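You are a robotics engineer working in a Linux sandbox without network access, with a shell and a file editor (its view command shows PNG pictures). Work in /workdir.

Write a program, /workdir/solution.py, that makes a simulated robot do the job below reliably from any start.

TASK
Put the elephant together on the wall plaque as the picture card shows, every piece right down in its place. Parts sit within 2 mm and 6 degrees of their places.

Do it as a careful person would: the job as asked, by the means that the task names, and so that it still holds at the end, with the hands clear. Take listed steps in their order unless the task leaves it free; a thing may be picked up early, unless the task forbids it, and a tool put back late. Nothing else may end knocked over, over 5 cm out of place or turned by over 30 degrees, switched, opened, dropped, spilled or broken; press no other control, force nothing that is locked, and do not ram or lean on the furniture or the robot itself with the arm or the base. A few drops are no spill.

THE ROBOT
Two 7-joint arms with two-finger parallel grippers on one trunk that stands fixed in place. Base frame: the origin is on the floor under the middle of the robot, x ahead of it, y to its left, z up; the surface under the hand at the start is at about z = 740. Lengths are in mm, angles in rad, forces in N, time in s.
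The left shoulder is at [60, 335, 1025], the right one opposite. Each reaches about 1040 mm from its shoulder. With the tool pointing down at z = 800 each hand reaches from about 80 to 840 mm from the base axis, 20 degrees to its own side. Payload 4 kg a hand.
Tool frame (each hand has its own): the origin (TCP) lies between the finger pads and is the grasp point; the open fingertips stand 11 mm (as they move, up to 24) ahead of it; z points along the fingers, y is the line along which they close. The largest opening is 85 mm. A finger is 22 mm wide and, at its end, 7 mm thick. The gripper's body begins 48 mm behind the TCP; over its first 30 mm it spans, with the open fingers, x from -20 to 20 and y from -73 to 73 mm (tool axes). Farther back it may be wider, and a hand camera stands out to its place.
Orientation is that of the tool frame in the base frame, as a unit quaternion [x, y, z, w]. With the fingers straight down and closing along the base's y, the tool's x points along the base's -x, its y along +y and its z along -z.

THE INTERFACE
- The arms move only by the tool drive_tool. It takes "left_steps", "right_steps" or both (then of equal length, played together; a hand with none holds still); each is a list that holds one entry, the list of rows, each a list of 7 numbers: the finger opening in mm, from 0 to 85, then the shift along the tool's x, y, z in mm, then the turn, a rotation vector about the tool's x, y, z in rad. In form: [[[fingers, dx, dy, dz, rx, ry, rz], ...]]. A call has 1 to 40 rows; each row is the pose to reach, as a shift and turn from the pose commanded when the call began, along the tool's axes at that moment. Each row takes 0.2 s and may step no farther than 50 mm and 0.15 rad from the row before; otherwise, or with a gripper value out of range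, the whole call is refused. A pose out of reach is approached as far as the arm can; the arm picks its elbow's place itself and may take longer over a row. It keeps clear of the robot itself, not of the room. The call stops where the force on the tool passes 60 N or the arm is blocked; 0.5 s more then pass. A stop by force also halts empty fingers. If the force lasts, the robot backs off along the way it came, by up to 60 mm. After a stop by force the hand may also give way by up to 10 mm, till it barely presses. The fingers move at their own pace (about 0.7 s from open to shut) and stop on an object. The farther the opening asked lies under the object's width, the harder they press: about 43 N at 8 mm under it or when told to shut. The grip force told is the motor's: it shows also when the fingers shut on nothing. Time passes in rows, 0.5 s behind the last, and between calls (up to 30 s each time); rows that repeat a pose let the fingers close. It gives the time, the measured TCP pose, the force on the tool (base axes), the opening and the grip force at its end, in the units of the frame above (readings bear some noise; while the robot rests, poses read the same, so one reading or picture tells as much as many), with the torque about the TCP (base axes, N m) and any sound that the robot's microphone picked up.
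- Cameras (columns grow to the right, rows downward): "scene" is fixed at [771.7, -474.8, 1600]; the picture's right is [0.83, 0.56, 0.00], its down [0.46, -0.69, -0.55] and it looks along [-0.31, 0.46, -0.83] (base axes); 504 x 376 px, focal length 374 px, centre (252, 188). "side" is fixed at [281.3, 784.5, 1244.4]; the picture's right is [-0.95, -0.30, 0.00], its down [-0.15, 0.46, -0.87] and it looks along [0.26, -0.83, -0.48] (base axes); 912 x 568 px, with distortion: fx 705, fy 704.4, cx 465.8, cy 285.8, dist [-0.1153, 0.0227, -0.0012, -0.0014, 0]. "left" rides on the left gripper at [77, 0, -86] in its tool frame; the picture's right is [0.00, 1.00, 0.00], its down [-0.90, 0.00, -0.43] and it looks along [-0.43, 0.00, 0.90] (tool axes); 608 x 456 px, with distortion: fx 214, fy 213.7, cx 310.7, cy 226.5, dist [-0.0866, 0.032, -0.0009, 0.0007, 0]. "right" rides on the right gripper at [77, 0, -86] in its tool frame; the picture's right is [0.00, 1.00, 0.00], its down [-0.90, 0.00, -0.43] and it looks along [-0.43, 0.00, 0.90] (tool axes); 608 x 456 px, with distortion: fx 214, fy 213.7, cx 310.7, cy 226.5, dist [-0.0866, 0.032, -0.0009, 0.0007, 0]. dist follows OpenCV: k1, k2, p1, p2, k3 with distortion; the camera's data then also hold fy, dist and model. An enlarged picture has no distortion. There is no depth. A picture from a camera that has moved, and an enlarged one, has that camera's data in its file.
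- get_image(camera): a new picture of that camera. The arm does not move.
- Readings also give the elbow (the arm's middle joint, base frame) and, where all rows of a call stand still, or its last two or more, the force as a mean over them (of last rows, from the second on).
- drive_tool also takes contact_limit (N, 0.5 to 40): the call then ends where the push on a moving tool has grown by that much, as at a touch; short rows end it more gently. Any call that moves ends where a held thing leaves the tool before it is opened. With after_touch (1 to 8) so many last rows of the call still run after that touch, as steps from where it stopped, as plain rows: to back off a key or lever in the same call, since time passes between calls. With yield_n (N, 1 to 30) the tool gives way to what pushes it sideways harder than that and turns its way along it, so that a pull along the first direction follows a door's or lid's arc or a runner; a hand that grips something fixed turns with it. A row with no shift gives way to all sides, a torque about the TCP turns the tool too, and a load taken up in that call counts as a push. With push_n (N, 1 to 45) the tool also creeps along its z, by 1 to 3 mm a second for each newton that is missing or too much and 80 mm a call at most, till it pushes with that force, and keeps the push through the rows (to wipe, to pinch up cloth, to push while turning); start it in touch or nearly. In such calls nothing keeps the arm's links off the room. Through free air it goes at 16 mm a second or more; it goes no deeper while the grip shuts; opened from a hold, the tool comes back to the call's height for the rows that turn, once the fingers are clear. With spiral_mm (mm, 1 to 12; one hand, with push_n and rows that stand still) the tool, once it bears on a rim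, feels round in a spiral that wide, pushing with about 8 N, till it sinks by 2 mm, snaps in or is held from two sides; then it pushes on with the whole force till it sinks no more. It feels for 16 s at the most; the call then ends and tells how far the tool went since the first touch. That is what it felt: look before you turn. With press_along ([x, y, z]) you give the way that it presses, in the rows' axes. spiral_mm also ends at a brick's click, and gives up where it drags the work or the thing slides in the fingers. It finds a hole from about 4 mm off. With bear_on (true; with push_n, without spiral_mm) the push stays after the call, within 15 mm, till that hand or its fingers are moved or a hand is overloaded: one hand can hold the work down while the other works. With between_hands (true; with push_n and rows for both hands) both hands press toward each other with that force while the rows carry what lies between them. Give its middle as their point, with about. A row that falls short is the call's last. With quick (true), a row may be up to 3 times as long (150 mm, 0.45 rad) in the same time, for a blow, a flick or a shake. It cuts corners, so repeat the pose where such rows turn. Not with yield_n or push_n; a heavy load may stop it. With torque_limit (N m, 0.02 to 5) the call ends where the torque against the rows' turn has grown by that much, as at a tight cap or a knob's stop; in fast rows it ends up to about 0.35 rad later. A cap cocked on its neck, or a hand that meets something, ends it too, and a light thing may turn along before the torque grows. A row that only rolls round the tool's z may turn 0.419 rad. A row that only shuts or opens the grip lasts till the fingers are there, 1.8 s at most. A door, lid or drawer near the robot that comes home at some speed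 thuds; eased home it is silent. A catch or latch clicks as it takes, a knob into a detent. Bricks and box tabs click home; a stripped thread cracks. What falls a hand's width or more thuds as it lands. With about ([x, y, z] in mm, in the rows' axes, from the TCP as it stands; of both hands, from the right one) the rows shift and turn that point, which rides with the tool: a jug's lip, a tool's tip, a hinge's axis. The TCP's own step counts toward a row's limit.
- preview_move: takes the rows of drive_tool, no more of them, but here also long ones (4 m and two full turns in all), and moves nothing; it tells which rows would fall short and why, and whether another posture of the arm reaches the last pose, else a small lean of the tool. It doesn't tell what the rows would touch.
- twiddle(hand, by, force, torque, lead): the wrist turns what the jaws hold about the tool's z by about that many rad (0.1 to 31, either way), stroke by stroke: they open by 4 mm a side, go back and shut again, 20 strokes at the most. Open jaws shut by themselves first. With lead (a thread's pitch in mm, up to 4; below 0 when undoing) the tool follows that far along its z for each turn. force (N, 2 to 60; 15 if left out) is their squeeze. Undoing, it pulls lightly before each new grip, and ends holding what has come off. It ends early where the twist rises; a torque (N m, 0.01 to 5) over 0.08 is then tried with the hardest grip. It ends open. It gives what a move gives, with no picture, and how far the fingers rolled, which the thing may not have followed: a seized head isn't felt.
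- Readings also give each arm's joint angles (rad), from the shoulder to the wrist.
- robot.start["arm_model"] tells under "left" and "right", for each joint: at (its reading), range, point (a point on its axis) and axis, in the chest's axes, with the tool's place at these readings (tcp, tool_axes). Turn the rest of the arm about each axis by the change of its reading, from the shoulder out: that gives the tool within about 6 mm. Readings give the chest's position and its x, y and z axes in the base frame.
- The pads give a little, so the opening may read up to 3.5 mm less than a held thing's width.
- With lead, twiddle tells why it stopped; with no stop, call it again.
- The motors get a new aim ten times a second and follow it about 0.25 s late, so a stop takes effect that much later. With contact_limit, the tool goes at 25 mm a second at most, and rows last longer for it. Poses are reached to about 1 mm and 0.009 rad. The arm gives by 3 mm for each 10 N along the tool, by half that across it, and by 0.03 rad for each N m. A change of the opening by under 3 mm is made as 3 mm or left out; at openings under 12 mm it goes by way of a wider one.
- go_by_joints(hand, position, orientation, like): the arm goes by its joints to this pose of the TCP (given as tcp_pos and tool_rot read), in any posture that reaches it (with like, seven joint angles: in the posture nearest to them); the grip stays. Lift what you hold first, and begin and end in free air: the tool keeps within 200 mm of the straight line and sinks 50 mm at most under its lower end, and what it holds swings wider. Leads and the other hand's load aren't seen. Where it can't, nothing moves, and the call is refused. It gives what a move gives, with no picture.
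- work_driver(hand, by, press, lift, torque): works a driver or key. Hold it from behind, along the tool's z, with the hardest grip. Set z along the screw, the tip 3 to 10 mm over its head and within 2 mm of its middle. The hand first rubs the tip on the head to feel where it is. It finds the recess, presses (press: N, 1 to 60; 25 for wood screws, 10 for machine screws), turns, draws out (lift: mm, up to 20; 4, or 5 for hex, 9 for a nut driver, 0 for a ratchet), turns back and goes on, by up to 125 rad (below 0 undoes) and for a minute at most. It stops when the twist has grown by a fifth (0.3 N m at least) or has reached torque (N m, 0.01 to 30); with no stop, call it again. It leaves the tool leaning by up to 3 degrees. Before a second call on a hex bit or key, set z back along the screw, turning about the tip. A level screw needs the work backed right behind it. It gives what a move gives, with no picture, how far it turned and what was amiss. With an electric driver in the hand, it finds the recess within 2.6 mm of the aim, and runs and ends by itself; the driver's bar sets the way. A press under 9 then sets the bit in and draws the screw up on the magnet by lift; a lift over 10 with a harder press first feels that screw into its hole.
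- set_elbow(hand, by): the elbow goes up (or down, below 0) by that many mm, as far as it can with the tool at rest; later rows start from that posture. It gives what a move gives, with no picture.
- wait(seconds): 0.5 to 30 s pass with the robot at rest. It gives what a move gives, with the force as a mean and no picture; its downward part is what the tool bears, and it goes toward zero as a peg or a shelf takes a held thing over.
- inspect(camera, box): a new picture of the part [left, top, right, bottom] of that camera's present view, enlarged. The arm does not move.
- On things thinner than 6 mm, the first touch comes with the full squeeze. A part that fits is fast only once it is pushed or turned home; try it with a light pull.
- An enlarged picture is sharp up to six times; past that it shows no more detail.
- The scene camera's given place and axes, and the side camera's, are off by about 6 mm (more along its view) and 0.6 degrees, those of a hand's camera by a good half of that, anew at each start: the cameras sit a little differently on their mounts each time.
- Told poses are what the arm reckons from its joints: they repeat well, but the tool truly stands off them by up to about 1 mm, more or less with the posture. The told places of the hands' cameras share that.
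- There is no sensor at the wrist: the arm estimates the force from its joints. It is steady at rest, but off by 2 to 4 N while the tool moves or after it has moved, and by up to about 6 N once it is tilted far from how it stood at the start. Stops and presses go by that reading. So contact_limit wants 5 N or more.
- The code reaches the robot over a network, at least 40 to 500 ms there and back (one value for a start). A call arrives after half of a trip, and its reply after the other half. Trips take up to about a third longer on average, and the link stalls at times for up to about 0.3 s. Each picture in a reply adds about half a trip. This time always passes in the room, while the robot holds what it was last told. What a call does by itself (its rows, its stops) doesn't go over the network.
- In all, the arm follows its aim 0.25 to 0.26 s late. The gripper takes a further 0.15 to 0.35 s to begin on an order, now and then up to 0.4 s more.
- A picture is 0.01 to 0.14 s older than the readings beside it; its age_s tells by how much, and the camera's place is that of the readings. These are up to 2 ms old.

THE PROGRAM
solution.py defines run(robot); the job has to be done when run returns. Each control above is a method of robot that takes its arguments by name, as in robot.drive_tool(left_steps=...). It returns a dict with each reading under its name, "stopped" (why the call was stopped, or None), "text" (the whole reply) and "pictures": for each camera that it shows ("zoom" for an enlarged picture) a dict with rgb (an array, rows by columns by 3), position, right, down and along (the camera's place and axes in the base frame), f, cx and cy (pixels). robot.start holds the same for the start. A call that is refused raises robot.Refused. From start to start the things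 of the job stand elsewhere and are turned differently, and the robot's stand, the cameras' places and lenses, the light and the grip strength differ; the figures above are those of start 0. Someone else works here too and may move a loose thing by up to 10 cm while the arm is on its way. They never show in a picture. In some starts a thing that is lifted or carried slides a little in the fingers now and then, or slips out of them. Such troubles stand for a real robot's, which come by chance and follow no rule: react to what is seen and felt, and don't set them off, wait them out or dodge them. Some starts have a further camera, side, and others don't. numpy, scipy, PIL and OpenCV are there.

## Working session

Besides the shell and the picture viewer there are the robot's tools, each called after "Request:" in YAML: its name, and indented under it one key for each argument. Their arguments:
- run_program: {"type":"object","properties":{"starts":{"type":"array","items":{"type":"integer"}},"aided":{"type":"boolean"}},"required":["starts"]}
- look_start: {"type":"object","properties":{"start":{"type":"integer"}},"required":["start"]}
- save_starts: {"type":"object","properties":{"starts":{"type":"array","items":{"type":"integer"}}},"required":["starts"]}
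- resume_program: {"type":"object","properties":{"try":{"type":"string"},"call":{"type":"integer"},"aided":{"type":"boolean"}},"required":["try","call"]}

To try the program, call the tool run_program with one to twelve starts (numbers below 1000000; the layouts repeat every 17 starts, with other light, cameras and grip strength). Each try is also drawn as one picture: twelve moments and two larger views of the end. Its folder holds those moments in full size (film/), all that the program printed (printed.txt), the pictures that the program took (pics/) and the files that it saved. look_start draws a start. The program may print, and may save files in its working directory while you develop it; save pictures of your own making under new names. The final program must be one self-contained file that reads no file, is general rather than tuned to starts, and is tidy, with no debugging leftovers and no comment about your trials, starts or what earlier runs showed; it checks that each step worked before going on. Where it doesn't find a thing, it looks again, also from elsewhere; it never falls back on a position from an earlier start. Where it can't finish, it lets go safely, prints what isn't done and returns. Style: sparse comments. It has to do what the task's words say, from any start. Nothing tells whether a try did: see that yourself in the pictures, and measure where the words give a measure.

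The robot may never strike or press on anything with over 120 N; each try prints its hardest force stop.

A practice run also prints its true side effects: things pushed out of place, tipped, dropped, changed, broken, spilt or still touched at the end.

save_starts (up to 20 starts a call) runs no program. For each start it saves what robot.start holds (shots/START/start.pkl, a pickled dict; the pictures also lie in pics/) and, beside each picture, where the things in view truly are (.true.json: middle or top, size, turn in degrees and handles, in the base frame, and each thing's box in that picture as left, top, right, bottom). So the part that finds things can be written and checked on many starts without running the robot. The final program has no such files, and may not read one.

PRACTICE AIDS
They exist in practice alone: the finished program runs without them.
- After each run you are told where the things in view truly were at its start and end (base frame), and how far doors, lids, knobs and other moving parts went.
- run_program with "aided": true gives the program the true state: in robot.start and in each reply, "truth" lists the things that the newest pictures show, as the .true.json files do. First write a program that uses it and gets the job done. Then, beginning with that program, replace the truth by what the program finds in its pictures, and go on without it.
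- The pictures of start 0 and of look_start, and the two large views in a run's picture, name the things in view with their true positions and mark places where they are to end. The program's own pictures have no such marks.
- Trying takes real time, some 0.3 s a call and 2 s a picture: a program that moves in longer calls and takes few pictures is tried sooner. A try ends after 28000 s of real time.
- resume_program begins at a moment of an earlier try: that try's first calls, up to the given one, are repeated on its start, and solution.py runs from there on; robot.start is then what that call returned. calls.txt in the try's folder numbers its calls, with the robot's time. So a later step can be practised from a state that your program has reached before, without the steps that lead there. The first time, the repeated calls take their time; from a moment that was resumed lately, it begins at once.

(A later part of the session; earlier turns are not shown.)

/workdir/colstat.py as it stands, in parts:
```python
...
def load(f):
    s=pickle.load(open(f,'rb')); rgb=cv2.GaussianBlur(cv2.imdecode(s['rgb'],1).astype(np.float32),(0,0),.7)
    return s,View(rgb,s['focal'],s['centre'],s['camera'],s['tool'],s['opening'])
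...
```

```bash
cd /workdir && grep -n "pics \[22\|pics \[21\|pics \[16" runs/011_start15/log.txt | cut -c1-200; python3 - <<'EOF'
import pickle,cv2,numpy as np
t=[]
for n in (16,17,18,22,23,21):
    s=pickle.load(open(f'runs/011_start15/view{n:03d}.pkl','rb')); t.append(cv2.resize(cv2.imdecode(s['rgb'],1)[...,::-1],(608,456)))
cv2.imwrite('v/ov.png',np.vstack([np.hstack(t[:3]),np.hstack(t[3:])]))
EOF
```

```text
181:   fit97 see_grip tail pics [16] share 0.83 -> [740.5 210.8 794.5] yaw -6.1 tilt 1.1 d [ 0.03 -0.03  0.39] [-0.01 -0.3   0.12]
362:   fit218 resting_pose mirror boss pics [21] share 0.79 -> [ 791.5 -271.4  747.8] yaw 4.4 tilt 4.1 d [-1.1  -0.9  -0.57] [-0.69  4.07  4.44]
363:   fit219 resting_pose mirror boss pics [21] share 0.76 -> [ 791.4 -271.5  747.4] yaw 4.2 tilt 4.4 d [-0.06 -0.14 -0.43] [ 0.66  0.26 -0.18]
364:   fit220 resting_pose mirror boss pics [21] share 0.78 -> [ 792.5 -271.4  747.6] yaw 4.5 tilt 0.0 d [ 0.37 -0.21 -0.16] [-0.   -0.    0.02]
365:   fit221 resting_pose mirror boss pics [21] share 0.70 -> [ 791.1 -269.2  749.6] yaw -25.6 tilt 10.7 d [-1.15 -4.16 -0.78] [-14.48   9.78   2.25]
366:   fit222 resting_pose mirror boss pics [21] share 0.68 -> [ 791.1 -269.6  749.2] yaw -25.4 tilt 9.8 d [ 0.18 -0.43 -0.35] [-1.41 -0.27  0.28]
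367:   fit223 resting_pose mirror boss pics [21] share 0.76 -> [ 792.5 -270.7  749. ] yaw -26.0 tilt 0.0 d [ 0.42  0.24 -0.42] [ 0.   -0.    0.06]
368:   fit224 resting_pose mirror boss pics [21] share 0.64 -> [ 790.9 -267.9  750.9] yaw 13.4 tilt 15.5 d [-1.38 -5.68  1.13] [-4.89  3.04 -2.63]
369:   fit225 resting_pose mirror boss pics [21] share 0.68 -> [ 790.9 -268.4  750.4] yaw 13.6 tilt 13.8 d [-0.08 -0.57 -0.34] [-1.86  0.11  0.2 ]
370:   fit226 resting_pose mirror boss pics [21] share 0.76 -> [ 792.5 -270.4  749.6] yaw 13.3 tilt 0.0 d [ 0.55 -0.13 -0.52] [-0.   -0.    0.12]
371:   fit227 resting_pose mirror boss pics [21] share 0.70 -> [ 791.1 -268.5  750.3] yaw -13.0 tilt 12.8 d [-1.04 -7.7   1.27] [-10.54   8.75  -0.25]
372:   fit228 resting_pose mirror boss pics [21] share 0.68 -> [ 791.1 -269.1  749.7] yaw -13.1 tilt 10.7 d [ 0.2  -0.71 -0.46] [-2.24 -0.75 -0.04]
373:   fit229 resting_pose mirror boss pics [21] share 0.76 -> [ 792.5 -270.4  749.6] yaw -13.6 tilt 0.0 d [ 0.45  0.13 -0.46] [-0.   -0.    0.08]
374:   fit230 resting_pose mirror boss pics [21] share 0.70 -> [ 790.9 -267.9  751. ] yaw 30.6 tilt 14.1 d [-1.41 -4.89  1.  ] [-5.97 -0.06  0.63]
375:   fit231 resting_pose mirror boss pics [21] share 0.66 -> [ 790.9 -268.6  750.4] yaw 30.8 tilt 12.4 d [-0.29 -0.7  -0.47] [-1.64  0.44  0.11]
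376:   fit232 resting_pose mirror boss pics [21] share 0.74 -> [ 792.5 -270.   750.2] yaw 30.8 tilt 0.0 d [ 0.37 -0.33 -0.53] [-0.   -0.    0.15]
377:   fit233 resting_pose mirror boss pics [21] share 0.65 -> [ 793.6 -268.   750.7] yaw -44.0 tilt 14.8 d [ 0.36 -2.79 -0.08] [-5.94  4.42 -0.29]
378:   fit234 resting_pose mirror boss pics [21] share 0.70 -> [ 791.1 -269.1  749.8] yaw -43.2 tilt 11.0 d [-0.95 -2.68 -0.37] [-11.03   6.29  -0.21]
379:   fit235 resting_pose mirror boss pics [21] share 0.76 -> [ 792.5 -270.6  749.2] yaw -43.5 tilt 0.0 d [ 0.32  0.38 -0.44] [ 0.   -0.    0.07]
380:   fit236 resting_pose mirror boss pics [21] share 0.66 -> [ 790.8 -268.1  750.4] yaw 3.4 tilt 15.7 d [-1.86 -7.17  1.16] [-5.81  7.02  1.34]
381:   fit237 resting_pose mirror boss pics [21] share 0.67 -> [ 790.9 -268.6  750. ] yaw 3.0 tilt 13.8 d [ 0.07 -0.57 -0.23] [-2.06 -0.22 -0.3 ]
382:   fit238 resting_pose mirror boss pics [21] share 0.76 -> [ 792.5 -270.5  749.3] yaw 2.4 tilt 0.0 d [ 0.54  0.02 -0.46] [-0.   -0.    0.09]
383:   fit239 resting_pose mirror boss pics [21] share 0.54 -> [ 800.2 -268.1  758.5] yaw -73.1 tilt 93.2 d [0.94 0.18 1.91] [ 3.28 16.93  0.27]
384:   fit240 resting_pose mirror boss pics [21] share 0.50 -> [ 800.8 -265.9  757.2] yaw -75.9 tilt 85.6 d [-1.98 -1.29 -1.08] [-7.64 -2.85 -0.36]
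385:   fit241 resting_pose mirror boss pics [21] share 0.48 -> [ 800.3 -267.1  757.5] yaw -73.1 tilt 90.0 d [-0.87 -0.43 -0.37] [-0.   -0.02 -0.  ]
386:   fit242 resting_pose mirror boss pics [21] share 0.52 -> [ 782.2 -269.8  760.5] yaw 101.3 tilt 99.3 d [-2.72  2.15 -0.95] [ 9.33 11.33  0.01]
387:   fit243 resting_pose mirror boss pics [21] share 0.49 -> [ 782.  -269.6  760.9] yaw 102.2 tilt 100.5 d [ 0.26  0.39 -0.16] [ 1.25  0.87 -0.18]
388:   fit244 resting_pose mirror boss pics [21] share 0.46 -> [ 782.2 -271.1  759.4] yaw 105.2 tilt 90.0 d [-1.26  0.5  -0.17] [ 0.06  3.77 -0.  ]
389:   fit245 resting_pose mirror boss pics [21] share 0.68 -> [ 790.8 -268.2  750.5] yaw 39.3 tilt 14.6 d [-0.93 -3.82 -0.01] [-5.86 -4.24 -4.68]
390:   fit246 resting_pose mirror boss pics [21] share 0.66 -> [ 790.9 -268.7  750. ] yaw 39.5 tilt 12.9 d [-0.31 -0.57 -0.35] [-1.54  0.76  0.05]
391:   fit247 resting_pose mirror boss pics [21] share 0.74 -> [ 792.5 -270.4  749.6] yaw 39.7 tilt 0.0 d [ 0.38 -0.41 -0.56] [-0.   -0.    0.06]
397:   fit248 resting_pose tail pics [22] share 1.00 -> [635.2 -31.2 767.5] yaw -136.7 tilt 89.8 d [1.81 1.56 2.37] [-1.38 -0.1   4.87]
398:   fit249 resting_pose tail pics [22] share 1.00 -> [635.2 -31.2 767.5] yaw -137.8 tilt 90.0 d [-0.01  0.   -0.01] [0.04 0.01 0.  ]
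403:   fit250 resting_pose tail pics [22, 23] share 0.90 -> [635.4 -31.3 766.9] yaw -138.9 tilt 90.2 d [-0.65 -0.01 -0.18] [ 0.17 -0.22 -0.25]
404:   fit251 resting_pose tail pics [22, 23] share 0.93 -> [635.4 -31.3 766.9] yaw -137.7 tilt 90.0 d [ 0.02 -0.    0.01] [-0.04 -0.01 -0.  ]
3913:   fit2542 resting_pose tail pics [160] share 0.54 -> [643.1 -10.8 777.6] yaw -31.7 tilt 108.0 d [-0.48  0.25  6.25] [ -3.19 -18.72   4.6 ]
3914:   fit2543 resting_pose tail pics [160] share 0.58 -> [643.7 -12.1 780. ] yaw -40.0 tilt 109.6 d [2.73 0.58 0.6 ] [ 0.36 -1.59  2.47]
3916:   fit2544 resting_pose tail pics [160] share 0.60 -> [644.5 -28.1 768.2] yaw -125.0 tilt 73.6 d [18.54  0.76  7.81] [ 45.79 -57.69  -3.09]
3917:   fit2545 resting_pose tail pics [160] share 0.98 -> [653.7 -18.9 768.1] yaw -137.2 tilt 90.0 d [-8.78  9.47  1.87] [ 12.37 -12.46  31.23]
3918:   fit2546 resting_pose tail pics [160] share 0.98 -> [653.6 -18.8 768. ] yaw -137.4 tilt 90.0 d [-0.13 -0.01  0.08] [0.05 0.01 0.  ]
3924:   fit2547 resting_pose tail pics [161] share 1.00 -> [653.5 -19.2 767.9] yaw -141.0 tilt 90.5 d [-0.05 -0.38 -0.18] [-0.74 -0.66 -0.88]
3925:   fit2548 resting_pose tail pics [161] share 1.00 -> [653.5 -19.2 767.9] yaw -138.3 tilt 90.0 d [0.09 0.   0.05] [-0.07 -0.01 -0.  ]
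3930:   fit2549 resting_pose tail pics [161, 162] share 0.94 -> [653.7 -20.  767.1] yaw -147.7 tilt 92.0 d [-0.7  -0.48 -0.77] [ 0.93 -1.88 -0.91]
3931:   fit2550 resting_pose tail pics [161, 162] share 0.82 -> [653.6 -20.1 766.8] yaw -138.0 tilt 90.0 d [ 0.03 -0.16  0.01] [-0.21 -0.04  0.  ]
3941:   fit2551 track_plaque plaque pics [163] share 0.98 -> [640.8  38.9 760.6] yaw -89.9 tilt 0.1 d [1.45 1.37 0.26] [ 0.05 -0.01  0.33]
3949:   fit2552 resting_pose tail pics [163] share 0.11 -> [600.2 226.4 748.4] yaw 116.9 tilt 3.1 d [1.48 2.88 0.04] [-3.08  0.04  2.91]
3950:   fit2553 resting_pose tail pics [163] share 0.13 -> [599.2 227.1 748.5] yaw 113.6 tilt 2.0 d [1.07 0.57 0.15] [ 1.38  1.05 -3.26]
3951:   fit2554 resting_pose tail pics [163] share 0.14 -> [598.8 226.6 748.1] yaw 114.8 tilt 0.0 d [-0.41  0.26 -0.43] [-0.   -0.    1.13]
3952:   fit2555 resting_pose tail pics [163] share 0.27 -> [637.5 -20.1 761.1] yaw -66.5 tilt 11.7 d [-2.48  0.7   0.37] [-4.74 10.69 -0.06]
3953:   fit2556 resting_pose tail pics [163] share 0.36 -> [637.1 -19.4 761.2] yaw -61.7 tilt 12.8 d [-0.82 -0.16 -0.02] [0.07 1.21 4.85]
3954:   fit2557 resting_pose tail pics [163] share 0.21 -> [639.1 -21.4 761.3] yaw -60.9 tilt 0.0 d [0.94 0.28 0.29] [0.   0.   0.37]
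3955:   fit2558 resting_pose front leg pics [163] share 0.49 -> [ 634.7 -136.2  758.9] yaw -0.3 tilt 1.1 d [ 0.05  7.27 10.55] [-1.03 -0.52 -0.29]
3956:   fit2559 resting_pose front leg pics [163] share 0.55 -> [ 634.8 -133.9  762. ] yaw -1.9 tilt 0.8 d [0.13 2.19 3.11] [ 1.09  1.28 -1.61]
3957:   fit2560 resting_pose front leg pics [163] share 0.56 -> [ 634.9 -132.8  763.7] yaw -1.9 tilt 0.0 d [-0.11  1.1   1.71] [ 0.    0.   -0.02]
3958:   fit2561 resting_pose front leg pics [163] share 0.38 -> [615.3 233.1 748.7] yaw 137.1 tilt 4.4 d [-2.18 -4.74  0.38] [ 4.33  1.02 -0.91]
3959:   fit2562 resting_pose front leg pics [163] share 0.37 -> [615.5 233.4 748.8] yaw 137.5 tilt 4.7 d [-0.01 -0.34  0.08] [0.19 0.31 0.29]
3960:   fit2563 resting_pose front leg pics [163] share 0.37 -> [616.2 234.5 749.1] yaw 136.3 tilt 0.0 d [ 0.13 -0.96  0.4 ] [ 0.    0.   -0.81]
3961:   fit2564 resting_pose hind leg pics [163] share 0.88 -> [ 633.7 -140.7  747.6] yaw -16.9 tilt 1.8 d [-0.33 -0.44 -0.73] [-1.75  0.12  1.12]
3962:   fit2565 resting_pose hind leg pics [163] share 0.87 -> [ 633.7 -140.8  747.6] yaw -16.9 tilt 1.8 d [ 0.02 -0.05 -0.08] [-0.06 -0.04  0.01]
3963:   fit2566 resting_pose hind leg pics [163] share 0.88 -> [ 633.8 -140.   748.5] yaw -16.9 tilt 0.0 d [-0.1   0.49  0.9 ] [-0.    0.   -0.01]
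3964:   fit2567 resting_pose hind leg pics [163] share 0.36 -> [609.  235.3 750.4] yaw 132.5 tilt 9.5 d [ 5.41 -4.26  2.02] [7.51 5.75 6.08]
3965:   fit2568 resting_pose hind leg pics [163] share 0.37 -> [609.3 235.7 750.5] yaw 134.9 tilt 11.8 d [ 0.15 -0.51  0.17] [2.27 0.77 2.32]
3966:   fit2569 resting_pose hind leg pics [163] share 0.40 -> [610.5 239.4 751.4] yaw 133.6 tilt 0.0 d [ 1.   -1.88  1.13] [ 0.   0.  -0.8]
3976:   fit2570 resting_pose tail pics [164] share 0.37 -> [658.4  -5.9 762.6] yaw 115.9 tilt 23.6 d [-4.67 12.33  1.83] [21.51  9.6   0.09]
3977:   fit2571 resting_pose tail pics [164] share 0.28 -> [656.   -6.4 764.6] yaw 114.2 tilt 29.0 d [0.29 3.04 1.05] [ 6.82 -3.04 -0.4 ]
3987:   fit2572 resting_pose tail pics [165] share 0.41 -> [790.4 310.1 748.8] yaw -67.6 tilt 16.9 d [-3.87  1.73  0.43] [ 3.63 16.52  3.74]
3988:   fit2573 resting_pose tail pics [165] share 0.40 -> [790.1 310.3 748.9] yaw -67.6 tilt 18.1 d [-0.3  -0.23  0.07] [-0.8   1.37 -0.12]
3989:   fit2574 resting_pose tail pics [165] share 0.27 -> [791.6 306.7 748.5] yaw -69.9 tilt 0.0 d [1.28 0.47 0.11] [-0.    0.   -1.62]
3990:   fit2575 resting_pose tail pics [165] share 0.41 -> [587.8 213.5 747.3] yaw -95.5 tilt 9.9 d [-3.66  0.41 -1.03] [ 2.77  9.52 -5.72]
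3991:   fit2576 resting_pose tail pics [165] share 0.42 -> [588.5 213.7 746.9] yaw -94.1 tilt 11.8 d [-0.24  0.66 -0.54] [1.15 1.65 1.28]
3992:   fit2577 resting_pose tail pics [165] share 0.34 -> [585.1 210.8 747.4] yaw -98.1 tilt 0.0 d [ 1.59 -2.66  0.68] [-0.    0.   -3.63]
3993:   fit2578 resting_pose body pics [165] share 0.92 -> [585.9 253.9 748.8] yaw -70.0 tilt 11.1 d [0.35 0.51 0.42] [11.11  0.19  2.02]
3994:   fit2579 resting_pose body pics [165] share 0.70 -> [585.8 253.8 748.6] yaw -70.0 tilt 0.0 d [ 0.09  1.46 -0.07] [-0.   -0.   -0.02]
3995:   fit2580 resting_pose front leg pics [165] share 0.93 -> [660.5 372.4 748.6] yaw -159.3 tilt 1.7 d [ 1.23 -0.53  0.2 ] [-1.71 -0.11 -3.31]
3996:   fit2581 resting_pose front leg pics [165] share 0.89 -> [660.6 372.2 748.4] yaw -159.3 tilt 0.0 d [-0.03 -0.02 -0.18] [-0.    0.   -0.03]
3997:   fit2582 resting_pose front leg pics [165] share 0.24 -> [794.8 316.6 743.9] yaw 113.8 tilt 34.6 d [ 2.8   6.24 -4.45] [ 31.8  -13.53  -2.52]
3998:   fit2583 resting_pose front leg pics [165] share 0.33 -> [795.7 315.9 743.2] yaw 111.9 tilt 35.2 d [-1.15 -0.76 -0.06] [ 0.83  0.34 -2.48]
3999:   fit2584 resting_pose ear pics [165] share 1.00 -> [797.7 317.7 747.6] yaw 125.7 tilt 4.0 d [-0.26 -0.63 -0.81] [ 3.97  0.25 -0.28]
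4000:   fit2585 resting_pose ear pics [165] share 1.00 -> [798.4 318.  745.9] yaw 126.4 tilt 0.0 d [-0.16 -0.46 -1.64] [ 0.   -0.    0.65]
4008:   fit2586 resting_pose saddle cloth pics [166] share 1.00 -> [ 684.8 -235.7  740.1] yaw -55.3 tilt 3.0 d [ 0.43 -1.03 -8.23] [ 1.21 -2.71 -1.32]
4009:   fit2587 resting_pose saddle cloth pics [166] share 1.00 -> [ 684.5 -235.5  740.5] yaw -55.4 tilt 0.0 d [-0.13  0.07  0.37] [-0.  -0.  -0.1]
4010:   fit2588 resting_pose mirror boss pics [166] share 0.64 -> [ 794.4 -271.1  748.3] yaw 0.7 tilt 12.4 d [ 1.85 -0.79 -0.04] [ -6.71 -10.42   0.06]
4011:   fit2589 resting_pose mirror boss pics [166] share 0.65 -> [ 794.5 -271.2  748.2] yaw 1.7 tilt 14.0 d [ 0.06 -0.09 -0.18] [-1.15 -1.18  0.85]
4012:   fit2590 resting_pose mirror boss pics [166] share 0.54 -> [ 793.6 -270.8  748.7] yaw 0.1 tilt 0.0 d [ 0.97 -0.84  0.83] [-0.   -0.   -0.82]
4016:   fit2591 resting_pose tail pics [163] share 1.00 -> [658.9 -16.3 765.7] yaw -144.4 tilt 92.5 d [-6.5  -3.45 -1.68] [-0.85 -3.07 11.84]
4017:   fit2592 resting_pose tail pics [163] share 1.00 -> [658.9 -16.4 764.5] yaw -137.1 tilt 90.0 d [-0.74 -0.31 -0.06] [-0.04 -0.01  0.  ]
4018:   fit2593 resting_pose tail pics [163] share 0.92 -> [646.9  -1.8 777. ] yaw -76.8 tilt 82.1 d [-4.1   0.79 -1.24] [ 1.83 -7.84 -4.69]
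4019:   fit2594 resting_pose tail pics [163] share 0.62 -> [646.7  -2.5 776.6] yaw -133.1 tilt 90.0 d [ 1.69 -0.48  0.42] [-3.36 -0.27 -0.  ]
4020:   fit2595 resting_pose tail pics [163] share 1.00 -> [645.5  -2.8 777.6] yaw 90.7 tilt 81.5 d [-0.32 -2.37  0.55] [-2.64  8.35 -7.78]
4021:   fit2596 resting_pose tail pics [163] share 0.55 -> [645.7  -3.  779.5] yaw 43.3 tilt 90.0 d [0.62 0.15 0.34] [ 0.39  0.05 -0.  ]
4022:   fit2597 resting_pose tail pics [163] share 1.00 -> [646.2  -3.2 772.7] yaw 71.1 tilt 82.9 d [-1.22  1.51  0.36] [-4.33  5.97 16.72]
4023:   fit2598 resting_pose tail pics [163] share 0.61 -> [646.4  -3.3 773.9] yaw 42.8 tilt 90.0 d [ 0.16 -0.    0.29] [-0.35 -0.08 -0.  ]
4024:   fit2599 resting_pose tail pics [163] share 0.96 -> [646.9  -1.7 778.5] yaw -131.1 tilt 83.3 d [-7.11 -2.86 -1.67] [  5.82  -3.95 -18.43]
4025:   fit2600 resting_pose tail pics [163] share 0.72 -> [647.2  -1.7 779. ] yaw -138.8 tilt 90.0 d [0.18 0.5  0.34] [1.17 1.32 0.  ]
4026:   fit2601 resting_pose tail pics [163] share 0.90 -> [658.9 -15.2 772.7] yaw 22.6 tilt 104.1 d [-2.15  0.21 -0.51] [-5.04 13.44 -4.01]
4027:   fit2602 resting_pose tail pics [163] share 0.67 -> [659.4 -15.7 769.9] yaw 42.9 tilt 90.0 d [ 0.58  0.3  -0.4 ] [-0.66 -0.45  0.  ]
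4028:   fit2603 resting_pose tail pics [163] share 1.00 -> [646.   -3.3 772.8] yaw 70.9 tilt 83.7 d [-0.06  2.6  -0.79] [  4.95 -17.25  17.53]
4029:   fit2604 resting_pose tail pics [163] share 0.61 -> [646.3  -3.5 773.9] yaw 43.0 tilt 90.0 d [0.23 0.   0.37] [-0.42 -0.09 -0.  ]
4030:   fit2605 resting_pose tail pics [163] share 0.78 -> [659.2 -15.7 767.4] yaw -14.2 tilt 96.6 d [ 5.54  1.56 -1.32] [ 2.04  6.69 -4.15]
4031:   fit2606 resting_pose tail pics [163] share 0.84 -> [659.5 -16.1 767.8] yaw -23.8 tilt 99.9 d [-0.37  0.02 -0.55] [-0.1   3.34 -0.03]
4032:   fit2607 resting_pose tail pics [163] share 0.62 -> [659.2 -16.5 766.1] yaw 39.9 tilt 90.0 d [0.21 0.48 0.01] [ 2.66  0.2  -0.  ]
4033:   fit2608 resting_pose tail pics [163] share 0.85 -> [646.9  -2.2 776.8] yaw -123.8 tilt 77.7 d [-1.26  2.07 -1.66] [-1.41 18.11  6.97]
4034:   fit2609 resting_pose tail pics [163] share 0.85 -> [646.9  -2.3 776.6] yaw -123.8 tilt 77.7 d [ 0.14  0.15 -0.02] [0.02 0.02 0.2 ]
4035:   fit2610 resting_pose tail pics [163] share 0.72 -> [647.2  -1.8 778.9] yaw -138.8 tilt 90.0 d [-0.57  0.21  0.1 ] [2.79 3.14 0.  ]
4036:   fit2611 resting_pose tail pics [163] share 0.93 -> [651.9 -22.3 770.7] yaw -143.3 tilt 99.4 d [ -4.41 -13.5   -3.16] [ 6.96 -6.54  5.04]
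< truncated lines 106-188 >
...820:   fit3060 resting_pose tail pics [220] share 0.91 -> [650.9   1.5 775.5] yaw -69.0 tilt 80.6 d [-2.34 -0.58 -0.42] [ 3.18 -9.28 -3.83]
4821:   fit3061 resting_pose tail pics [220] share 0.73 -> [650.5   1.1 776.4] yaw -134.5 tilt 90.0 d [ 0.6  -0.5   0.07] [-3.37 -0.21 -0.  ]
4822:   fit3062 resting_pose tail pics [220] share 1.00 -> [649.1   0.8 775.7] yaw 63.6 tilt 87.0 d [-2.47  0.08  0.13] [-2.38  2.88 -8.01]
4823:   fit3063 resting_pose tail pics [220] share 0.79 -> [650.1   0.2 770.6] yaw 42.7 tilt 90.0 d [-5.45 -1.08  1.11] [-0.11 -0.02 -0.  ]
4824:   fit3064 resting_pose tail pics [220] share 0.71 -> [661.2 -12.1 770.3] yaw -132.4 tilt 88.1 d [-2.47 -1.73 -0.  ] [-1.79  1.23  1.03]
4825:   fit3065 resting_pose tail pics [220] share 0.99 -> [662.  -12.9 765.9] yaw -141.7 tilt 92.0 d [-3.77 -2.06 -1.36] [ 0.5  -4.16  4.35]
4826:   fit3066 resting_pose tail pics [220] share 1.00 -> [662.2 -13.1 763.9] yaw -137.3 tilt 90.0 d [-1.57 -0.76 -0.23] [0.11 0.05 0.  ]
4827:   fit3067 resting_pose tail pics [220] share 0.86 -> [662.5 -12.4 765. ] yaw 6.0 tilt 113.2 d [ 4.77  4.04 -1.04] [-7.63 22.33  1.03]
4828:   fit3068 resting_pose tail pics [220] share 0.85 -> [662.5 -12.5 764.3] yaw 2.7 tilt 114.8 d [0.52 0.36 0.23] [-0.89  1.4   1.39]
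4829:   fit3069 resting_pose tail pics [220] share 0.92 -> [650.7   0.1 767.2] yaw 49.9 tilt 87.5 d [-6.06 -1.57  0.39] [-3.88  1.03 12.69]
4830:   fit3070 resting_pose tail pics [220] share 0.86 -> [650.8   0.  766.8] yaw 41.7 tilt 90.0 d [-0.75 -0.19  0.1 ] [-0.17 -0.05 -0.  ]
4831:   fit3071 resting_pose tail pics [220] share 0.78 -> [662.9 -12.  767.6] yaw -31.6 tilt 107.1 d [ 5.55  0.73 -1.36] [ 1.14 17.19 -4.27]
4832:   fit3072 resting_pose tail pics [220] share 0.79 -> [663.3 -12.  768.3] yaw -30.2 tilt 105.0 d [-0.53 -0.31 -0.41] [-1.21 -2.21  0.16]
4833:   fit3073 resting_pose tail pics [220] share 0.63 -> [663.1 -12.6 766.2] yaw 41.1 tilt 90.0 d [-0.17  0.51 -0.04] [ 3.46  0.24 -0.  ]
4834:   fit3074 resting_pose tail pics [220] share 0.95 -> [650.5   2.  780.3] yaw -130.3 tilt 82.3 d [-8.61 -3.37 -1.59] [  6.29  -4.79 -19.49]
4835:   fit3075 resting_pose tail pics [220] share 0.72 -> [650.9   2.  780.5] yaw -139.2 tilt 90.0 d [0.37 0.89 0.39] [1.6  1.86 0.  ]
4836:   fit3076 resting_pose tail pics [220] share 0.93 -> [650.7   0.1 767.2] yaw 51.2 tilt 87.1 d [-4.12 -1.18 -2.85] [  5.74 -20.71  12.13]
4837:   fit3077 resting_pose tail pics [220] share 0.86 -> [650.7   0.  767. ] yaw 41.7 tilt 90.0 d [-0.68 -0.17  0.08] [-0.22 -0.07 -0.  ]
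4838:   fit3078 resting_pose tail pics [220] share 0.93 -> [655.6 -18.3 770. ] yaw -141.3 tilt 97.2 d [ -5.08 -14.22  -3.18] [ 5.22 -5.32  1.32]
4839:   fit3079 resting_pose tail pics [220] share 0.86 -> [655.4 -19.  763.4] yaw -134.2 tilt 90.0 d [-2.3  -5.06 -0.25] [1.4  2.32 0.  ]
4840:   fit3080 resting_pose tail pics [220] share 0.59 -> [657.4 -11.6 787.6] yaw 40.3 tilt 94.3 d [-1.9   0.35 -0.59] [ 1.09 -5.74  3.9 ]
4841:   fit3081 resting_pose tail pics [220] share 0.73 -> [660.4  -9.8 785.3] yaw 47.9 tilt 94.5 d [0.03 4.17 0.04] [  2.48  -1.55 -12.28]
4842:   fit3082 resting_pose tail pics [220] share 0.51 -> [660.   -9.4 785.3] yaw 33.6 tilt 90.0 d [ 0.57 -0.31  0.57] [-3.01  1.21 -0.  ]
4849:   fit3083 resting_pose mirror boss pics [223] share 0.61 -> [ 794.7 -271.2  748. ] yaw 0.0 tilt 13.4 d [ 2.03 -1.28 -0.33] [ -7.01 -11.45  -0.68]
4850:   fit3084 resting_pose mirror boss pics [223] share 0.61 -> [ 795.  -271.3  747.5] yaw -0.1 tilt 14.0 d [ 0.1  -0.07 -0.59] [-0.32 -0.44 -0.22]
4851:   fit3085 resting_pose mirror boss pics [223] share 0.47 -> [ 793.7 -270.9  748.5] yaw -1.1 tilt 0.0 d [ 0.82 -0.88  0.69] [-0.   -0.   -0.44]
4856:   fit3086 resting_pose mirror boss pics [224] share 0.79 -> [ 792.8 -270.9  748.8] yaw 0.5 tilt 3.2 d [ 0.8  -0.91  0.39] [-2.8  -1.52  0.47]
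4857:   fit3087 resting_pose mirror boss pics [224] share 0.79 -> [ 792.8 -270.8  748.9] yaw 0.2 tilt 3.4 d [0.   0.05 0.17] [-0.24 -0.05 -0.28]
4858:   fit3088 resting_pose mirror boss pics [224] share 0.77 -> [ 792.6 -270.9  748.3] yaw 0.4 tilt 0.0 d [ 0.   -0.55 -0.59] [-0.   -0.    0.21]
4859:   fit3089 resting_pose mirror boss pics [224] share 0.70 -> [ 793.6 -267.3  752.2] yaw -44.5 tilt 13.3 d [-0.4  -0.83  0.72] [-7.49  4.18 -0.72]
4860:   fit3090 resting_pose mirror boss pics [224] share 0.69 -> [ 793.5 -267.4  752.4] yaw -45.1 tilt 11.7 d [-0.03 -0.07  0.21] [-1.53 -0.43 -0.52]
4861:   fit3091 resting_pose mirror boss pics [224] share 0.78 -> [ 792.5 -269.4  751.1] yaw -44.8 tilt 0.0 d [-0.03 -0.2  -0.86] [ 0.   -0.    0.22]
4862:   fit3092 resting_pose mirror boss pics [224] share 0.63 -> [ 790.5 -266.5  751.5] yaw 18.5 tilt 23.2 d [-1.42 -4.28  1.29] [2.86 4.   2.2 ]
4863:   fit3093 resting_pose mirror boss pics [224] share 0.61 -> [ 790.4 -266.6  751.1] yaw 18.9 tilt 24.2 d [-0.1  -0.24 -0.32] [1.05 0.08 0.37]
4864:   fit3094 resting_pose mirror boss pics [224] share 0.61 -> [ 790.7 -266.9  751.3] yaw 6.2 tilt 20.8 d [-1.67 -5.33  1.48] [-1.01  9.13  3.26]
4865:   fit3095 resting_pose mirror boss pics [224] share 0.61 -> [ 790.6 -267.1  751. ] yaw 7.7 tilt 21.1 d [-0.09 -0.3  -0.28] [0.23 0.39 1.5 ]
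4866:   fit3096 resting_pose mirror boss pics [224] share 0.69 -> [ 793.6 -267.1  752.3] yaw -30.0 tilt 14.8 d [ 0.99 -3.06  1.64] [-5.35  1.54 -0.43]
4867:   fit3097 resting_pose mirror boss pics [224] share 0.70 -> [ 793.5 -267.2  752.6] yaw -30.7 tilt 12.3 d [-0.07 -0.11  0.35] [-2.42 -0.49 -0.69]
4868:   fit3098 resting_pose mirror boss pics [224] share 0.80 -> [ 792.5 -269.2  751.4] yaw -30.8 tilt 0.0 d [-0.06 -0.24 -0.95] [ 0.   -0.    0.05]
4869:   fit3099 resting_pose mirror boss pics [224] share 0.65 -> [ 791.5 -268.5  750. ] yaw 30.5 tilt 12.4 d [-0.22 -4.08 -0.36] [-7.82 -2.16  1.11]
4870:   fit3100 resting_pose mirror boss pics [224] share 0.70 -> [ 792.2 -269.3  749.7] yaw 30.7 tilt 7.3 d [ 0.16 -1.1  -0.12] [-5.51 -0.38  0.26]
4871:   fit3101 resting_pose mirror boss pics [224] share 0.80 -> [ 792.6 -270.6  748.8] yaw 31.1 tilt 0.0 d [ 0.1  -0.17 -0.8 ] [-0.   -0.    0.23]
4872:   fit3102 resting_pose mirror boss pics [224] share 0.64 -> [ 791.8 -267.9  750.5] yaw -13.6 tilt 14.5 d [-0.51 -7.78  1.5 ] [-7.14  6.53 -0.5 ]
4873:   fit3103 resting_pose mirror boss pics [224] share 0.69 -> [ 792.2 -268.8  750.2] yaw -14.3 tilt 9.4 d [ 0.67 -0.72 -0.04] [-4.08 -3.31 -0.1 ]
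4874:   fit3104 resting_pose mirror boss pics [224] share 0.80 -> [ 792.5 -270.4  749.3] yaw -14.4 tilt 0.0 d [ 0.17 -0.   -0.82] [ 0.   -0.    0.23]
4875:   fit3105 resting_pose mirror boss pics [224] share 0.45 -> [ 784.1 -265.4  758.4] yaw 80.8 tilt 81.3 d [1.48 0.1  1.04] [-8.74 -9.17 -0.3 ]
4876:   fit3106 resting_pose mirror boss pics [224] share 0.42 -> [ 784.7 -265.1  758.8] yaw 81.1 tilt 77.7 d [0.45 0.25 0.58] [-3.57  0.3  -0.22]
4877:   fit3107 resting_pose mirror boss pics [224] share 0.45 -> [ 783.9 -264.9  760.1] yaw 78.8 tilt 90.0 d [ 0.47  0.29 -0.18] [-0.01 -2.   -0.  ]
4878:   fit3108 resting_pose mirror boss pics [224] share 0.62 -> [ 790.5 -266.9  751.2] yaw 42.4 tilt 21.0 d [-0.4  -2.67  0.35] [ 0.04 -6.26 -0.52]
4879:   fit3109 resting_pose mirror boss pics [224] share 0.61 -> [ 790.6 -267.2  750.8] yaw 43.5 tilt 21.0 d [-0.19 -0.36 -0.3 ] [-0.02 -0.06  1.24]
4880:   fit3110 resting_pose mirror boss pics [224] share 0.28 -> [ 803.4 -269.9  759.5] yaw -86.5 tilt 98.0 d [ 3.    1.14 -1.31] [ 7.94  3.48 -0.53]
4881:   fit3111 resting_pose mirror boss pics [224] share 0.29 -> [ 803.6 -268.6  758.5] yaw -89.3 tilt 101.2 d [-1.32 -1.02 -0.15] [ 3.24 -2.82 -0.02]
4882:   fit3112 resting_pose mirror boss pics [224] share 0.45 -> [ 802.5 -268.7  756.1] yaw -90.0 tilt 90.0 d [ 0.11 -0.51  1.29] [ 0.01 -0.54  0.  ]
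4888:   fit3113 resting_pose tail pics [225] share 0.53 -> [655.5   4.5 767.3] yaw 31.3 tilt 90.7 d [-7.42 -8.35  1.16] [-6.21 -4.71 -0.95]
4889:   fit3114 resting_pose tail pics [225] share 0.53 -> [656.7   5.2 767.5] yaw 29.1 tilt 91.0 d [ 0.48 -1.24  0.09] [-0.56 -0.38 -0.41]
4890:   fit3115 resting_pose tail pics [225] share 0.54 -> [656.6   5.2 767.3] yaw 35.2 tilt 90.0 d [-0.06  0.03 -0.02] [-0.15 -0.02 -0.  ]
4892:   fit3116 resting_pose tail pics [225] share 0.44 -> [643.8 -22.5 761.2] yaw -72.0 tilt 34.7 d [ 6.74 -5.18  0.17] [ 12.14 -32.55   3.6 ]
4893:   fit3117 resting_pose tail pics [225] share 0.49 -> [644.7 -24.2 763.2] yaw -72.1 tilt 38.2 d [2.62 0.5  0.62] [ 1.85 -3.06  0.58]
4899:   fit3118 track_plaque plaque pics [226] share 0.82 -> [639.6  40.7 760.4] yaw -90.2 tilt 0.1 d [-2.26 -1.29 -0.01] [-0.   -0.1  -0.29]
4904:   fit3119 resting_pose tail pics [226] share 0.29 -> [578.4 218.1 748. ] yaw -125.6 tilt 6.8 d [ 2.86  0.69 -0.36] [5.93 3.39 6.18]
4905:   fit3120 resting_pose tail pics [226] share 0.57 -> [583.7 214.9 746.5] yaw -116.0 tilt 16.6 d [-0.39  5.92 -2.18] [9.55 2.24 9.37]
4906:   fit3121 resting_pose tail pics [226] share 0.37 -> [580.  215.6 746.4] yaw -108.8 tilt 0.0 d [ 0.54 -1.15  0.22] [0.   0.   7.75]
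4907:   fit3122 resting_pose tail pics [226] share 0.43 -> [639.8 -14.1 760.3] yaw -72.9 tilt 8.6 d [-2.    3.06 -0.31] [-6.93  5.12 17.34]
4908:   fit3123 resting_pose tail pics [226] share 0.44 -> [639.3 -14.4 760.1] yaw -73.1 tilt 8.9 d [ 0.13 -0.54 -0.23] [ 0.31  0.72 -0.04]
4909:   fit3124 resting_pose tail pics [226] share 0.25 -> [641.1 -13.8 759.7] yaw -71.4 tilt 0.0 d [-0.97  0.96 -0.23] [-0.    0.    1.31]
4917:   fit3125 resting_pose tail pics [227] share 0.36 -> [645.5 -12.  762.6] yaw -66.2 tilt 5.9 d [-2.98  6.38  2.08] [ 3.84  4.43 -0.38]
4918:   fit3126 resting_pose tail pics [227] share 0.36 -> [641.9 -12.2 763.2] yaw -70.0 tilt 15.1 d [-1.36 -3.35  0.71] [ 0.46  9.92 -4.33]
4919:   fit3127 resting_pose tail pics [227] share 0.22 -> [646.6 -12.7 763.3] yaw -65.5 tilt 0.0 d [0.45 1.31 0.67] [-0.    0.    0.88]
4928:   fit3128 resting_pose tail pics [228] share 0.41 -> [586.9 213.3 747. ] yaw -97.0 tilt 8.7 d [-2.83  1.49 -1.32] [ 3.22  8.12 -1.27]
4929:   fit3129 resting_pose tail pics [228] share 0.42 -> [587.9 213.8 746.6] yaw -95.2 tilt 11.5 d [-0.52  0.88 -0.57] [1.19 2.5  1.61]
4930:   fit3130 resting_pose tail pics [228] share 0.33 -> [585.7 210.8 746.5] yaw -95.9 tilt 0.0 d [ 1.63 -1.2   0.07] [-0.    0.   -0.21]
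4931:   fit3131 resting_pose body pics [228] share 0.85 -> [585.8 254.1 748.4] yaw -69.8 tilt 7.8 d [-0.02  0.14  0.02] [7.81 0.26 2.18]
4932:   fit3132 resting_pose body pics [228] share 0.84 -> [585.8 254.1 748.4] yaw -69.8 tilt 8.1 d [-0.    0.02  0.03] [ 0.26 -0.01  0.01]
4933:   fit3133 resting_pose body pics [228] share 0.78 -> [585.3 254.  747.9] yaw -70.0 tilt 0.0 d [-0.08  0.72 -0.39] [ 0.   -0.   -0.19]
4941:   fit3134 resting_pose saddle cloth pics [229] share 1.00 -> [ 684.5 -235.1  742. ] yaw -55.3 tilt 1.8 d [-0.02 -0.61 -6.37] [ 1.07  1.44 -1.27]
4942:   fit3135 resting_pose saddle cloth pics [229] share 1.00 -> [ 684.5 -235.4  741. ] yaw -55.5 tilt 0.0 d [ 0.1  -0.14 -1.01] [ 0.    0.   -0.23]
4943:   fit3136 resting_pose mirror boss pics [229] share 0.65 -> [ 794.4 -271.2  748.1] yaw 0.3 tilt 11.3 d [ 1.92 -1.32 -0.25] [-6.68 -9.06 -0.28]
4944:   fit3137 resting_pose mirror boss pics [229] share 0.63 -> [ 794.6 -271.3  747.8] yaw 0.1 tilt 14.4 d [ 0.1  -0.15 -0.33] [-1.81 -2.58 -0.49]
4945:   fit3138 resting_pose mirror boss pics [229] share 0.53 -> [ 793.8 -270.6  748.4] yaw -0.8 tilt 0.0 d [ 0.89 -0.58  0.44] [-0.    0.   -0.55]
4949:   fit3139 resting_pose tail pics [226] share 1.00 -> [648.2   2.8 776.8] yaw 78.4 tilt 84.3 d [-0.89  0.14 -0.14] [-3.58  5.44 -7.72]
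4950:   fit3140 resting_pose tail pics [226] share 0.89 -> [648.6   2.3 774.2] yaw 43.0 tilt 90.0 d [-3.47 -0.47  0.68] [ 1.24  0.17 -0.  ]
4951:   fit3141 resting_pose tail pics [226] share 0.89 -> [650.    3.2 772.8] yaw -77.4 tilt 79.3 d [-0.03 -0.96  0.49] [  4.56 -10.49  -6.08]
4952:   fit3142 resting_pose tail pics [226] share 0.88 -> [650.    3.1 772.2] yaw -78.1 tilt 79.0 d [ 0.6   0.03 -0.02] [ 0.1  -0.33 -0.35]
4953:   fit3143 resting_pose tail pics [226] share 0.79 -> [649.4   3.1 775.2] yaw -135.8 tilt 90.0 d [-0.75 -0.52 -0.2 ] [-3.25 -0.33 -0.  ]
4954:   fit3144 resting_pose tail pics [226] share 1.00 -> [661.1 -10.7 764.8] yaw -139.8 tilt 90.6 d [-6.89 -4.17 -0.86] [-2.59 -1.82 10.9 ]
4955:   fit3145 resting_pose tail pics [226] share 1.00 -> [661.1 -10.8 764.2] yaw -138.1 tilt 90.0 d [-0.49 -0.19 -0.06] [-0.02 -0.01  0.  ]
4956:   fit3146 resting_pose tail pics [226] share 0.76 -> [648.7 -19.5 777.9] yaw -145.8 tilt 98.4 d [ 3.61 -9.68 -1.64] [ 4.57 -8.23  8.16]
4957:   fit3147 resting_pose tail pics [226] share 0.75 -> [647.3 -21.5 773.4] yaw -144.6 tilt 96.7 d [-0.95 -5.    0.1 ] [-1.04  1.44  3.27]
4958:   fit3148 resting_pose tail pics [226] share 0.45 -> [648.7 -19.5 775.7] yaw -137.3 tilt 90.0 d [-0.61 -0.77  0.11] [1.23 1.58 0.  ]
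4959:   fit3149 resting_pose tail pics [226] share 0.99 -> [649.    2.4 771. ] yaw 56.0 tilt 86.3 d [-2.68  0.95  0.33] [-4.3   2.27 15.48]
4960:   fit3150 resting_pose tail pics [226] share 0.97 -> [649.1   2.2 770.2] yaw 42.2 tilt 90.0 d [-1.36 -0.25  0.24] [ 0.29  0.07 -0.  ]
4961:   fit3151 resting_pose tail pics [226] share 0.98 -> [661.3 -10.3 766.1] yaw 11.1 tilt 109.0 d [ 3.65  2.88 -1.11] [-5.74 18.66  0.75]
4962:   fit3152 resting_pose tail pics [226] share 0.60 -> [659.9  -7.  786.5] yaw 45.0 tilt 92.8 d [-0.52  4.02  0.05] [  5.03  -5.35 -11.5 ]
4963:   fit3153 resting_pose tail pics [226] share 0.65 -> [660.4  -6.9 785.2] yaw 47.5 tilt 92.9 d [-1.11  0.86 -0.14] [ 0.59 -0.25 -2.92]
4964:   fit3154 resting_pose tail pics [226] share 0.60 -> [660.1  -7.2 783.5] yaw 35.5 tilt 90.0 d [-1.41 -0.03 -0.03] [-1.88  0.53 -0.  ]
4965:   fit3155 resting_pose tail pics [226] share 0.96 -> [650.    1.4 762.8] yaw -116.9 tilt 74.9 d [ 5.61  3.76 -2.19] [-4.9   7.63 -8.12]
4966:   fit3156 resting_pose tail pics [226] share 0.77 -> [649.9   2.3 765.5] yaw -138.7 tilt 90.0 d [-0.77  0.2  -0.38] [2.75 2.15 0.  ]
4967:   fit3157 resting_pose tail pics [226] share 0.97 -> [650.    1.6 764.4] yaw -117.1 tilt 74.8 d [5.09 3.88 1.03] [  8.64 -12.58  -9.07]
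4968:   fit3158 resting_pose tail pics [226] share 0.83 -> [649.9   2.4 766.7] yaw -138.8 tilt 90.0 d [-0.46  0.38 -0.36] [ 2.99  2.43 -0.  ]
4969:   fit3159 resting_pose tail pics [226] share 0.99 -> [648.9   2.5 771.7] yaw 58.4 tilt 85.9 d [-1.17  2.8  -1.17] [  4.63 -19.72  15.36]
4970:   fit3160 resting_pose tail pics [226] share 0.95 -> [649.    2.2 770.7] yaw 42.3 tilt 90.0 d [-1.53 -0.26  0.28] [ 0.38  0.09 -0.  ]
4977:   fit3161 resting_pose mirror boss pics [229] share 0.65 -> [ 794.4 -271.2  748.1] yaw 0.3 tilt 11.3 d [ 1.92 -1.32 -0.25] [-6.68 -9.06 -0.28]
4978:   fit3162 resting_pose mirror boss pics [229] share 0.63 -> [ 794.6 -271.3  747.8] yaw 0.1 tilt 14.4 d [ 0.1  -0.15 -0.33] [-1.81 -2.58 -0.49]
4979:   fit3163 resting_pose mirror boss pics [229] share 0.53 -> [ 793.8 -270.6  748.4] yaw -0.8 tilt 0.0 d [ 0.89 -0.58  0.44] [-0.    0.   -0.55]
```

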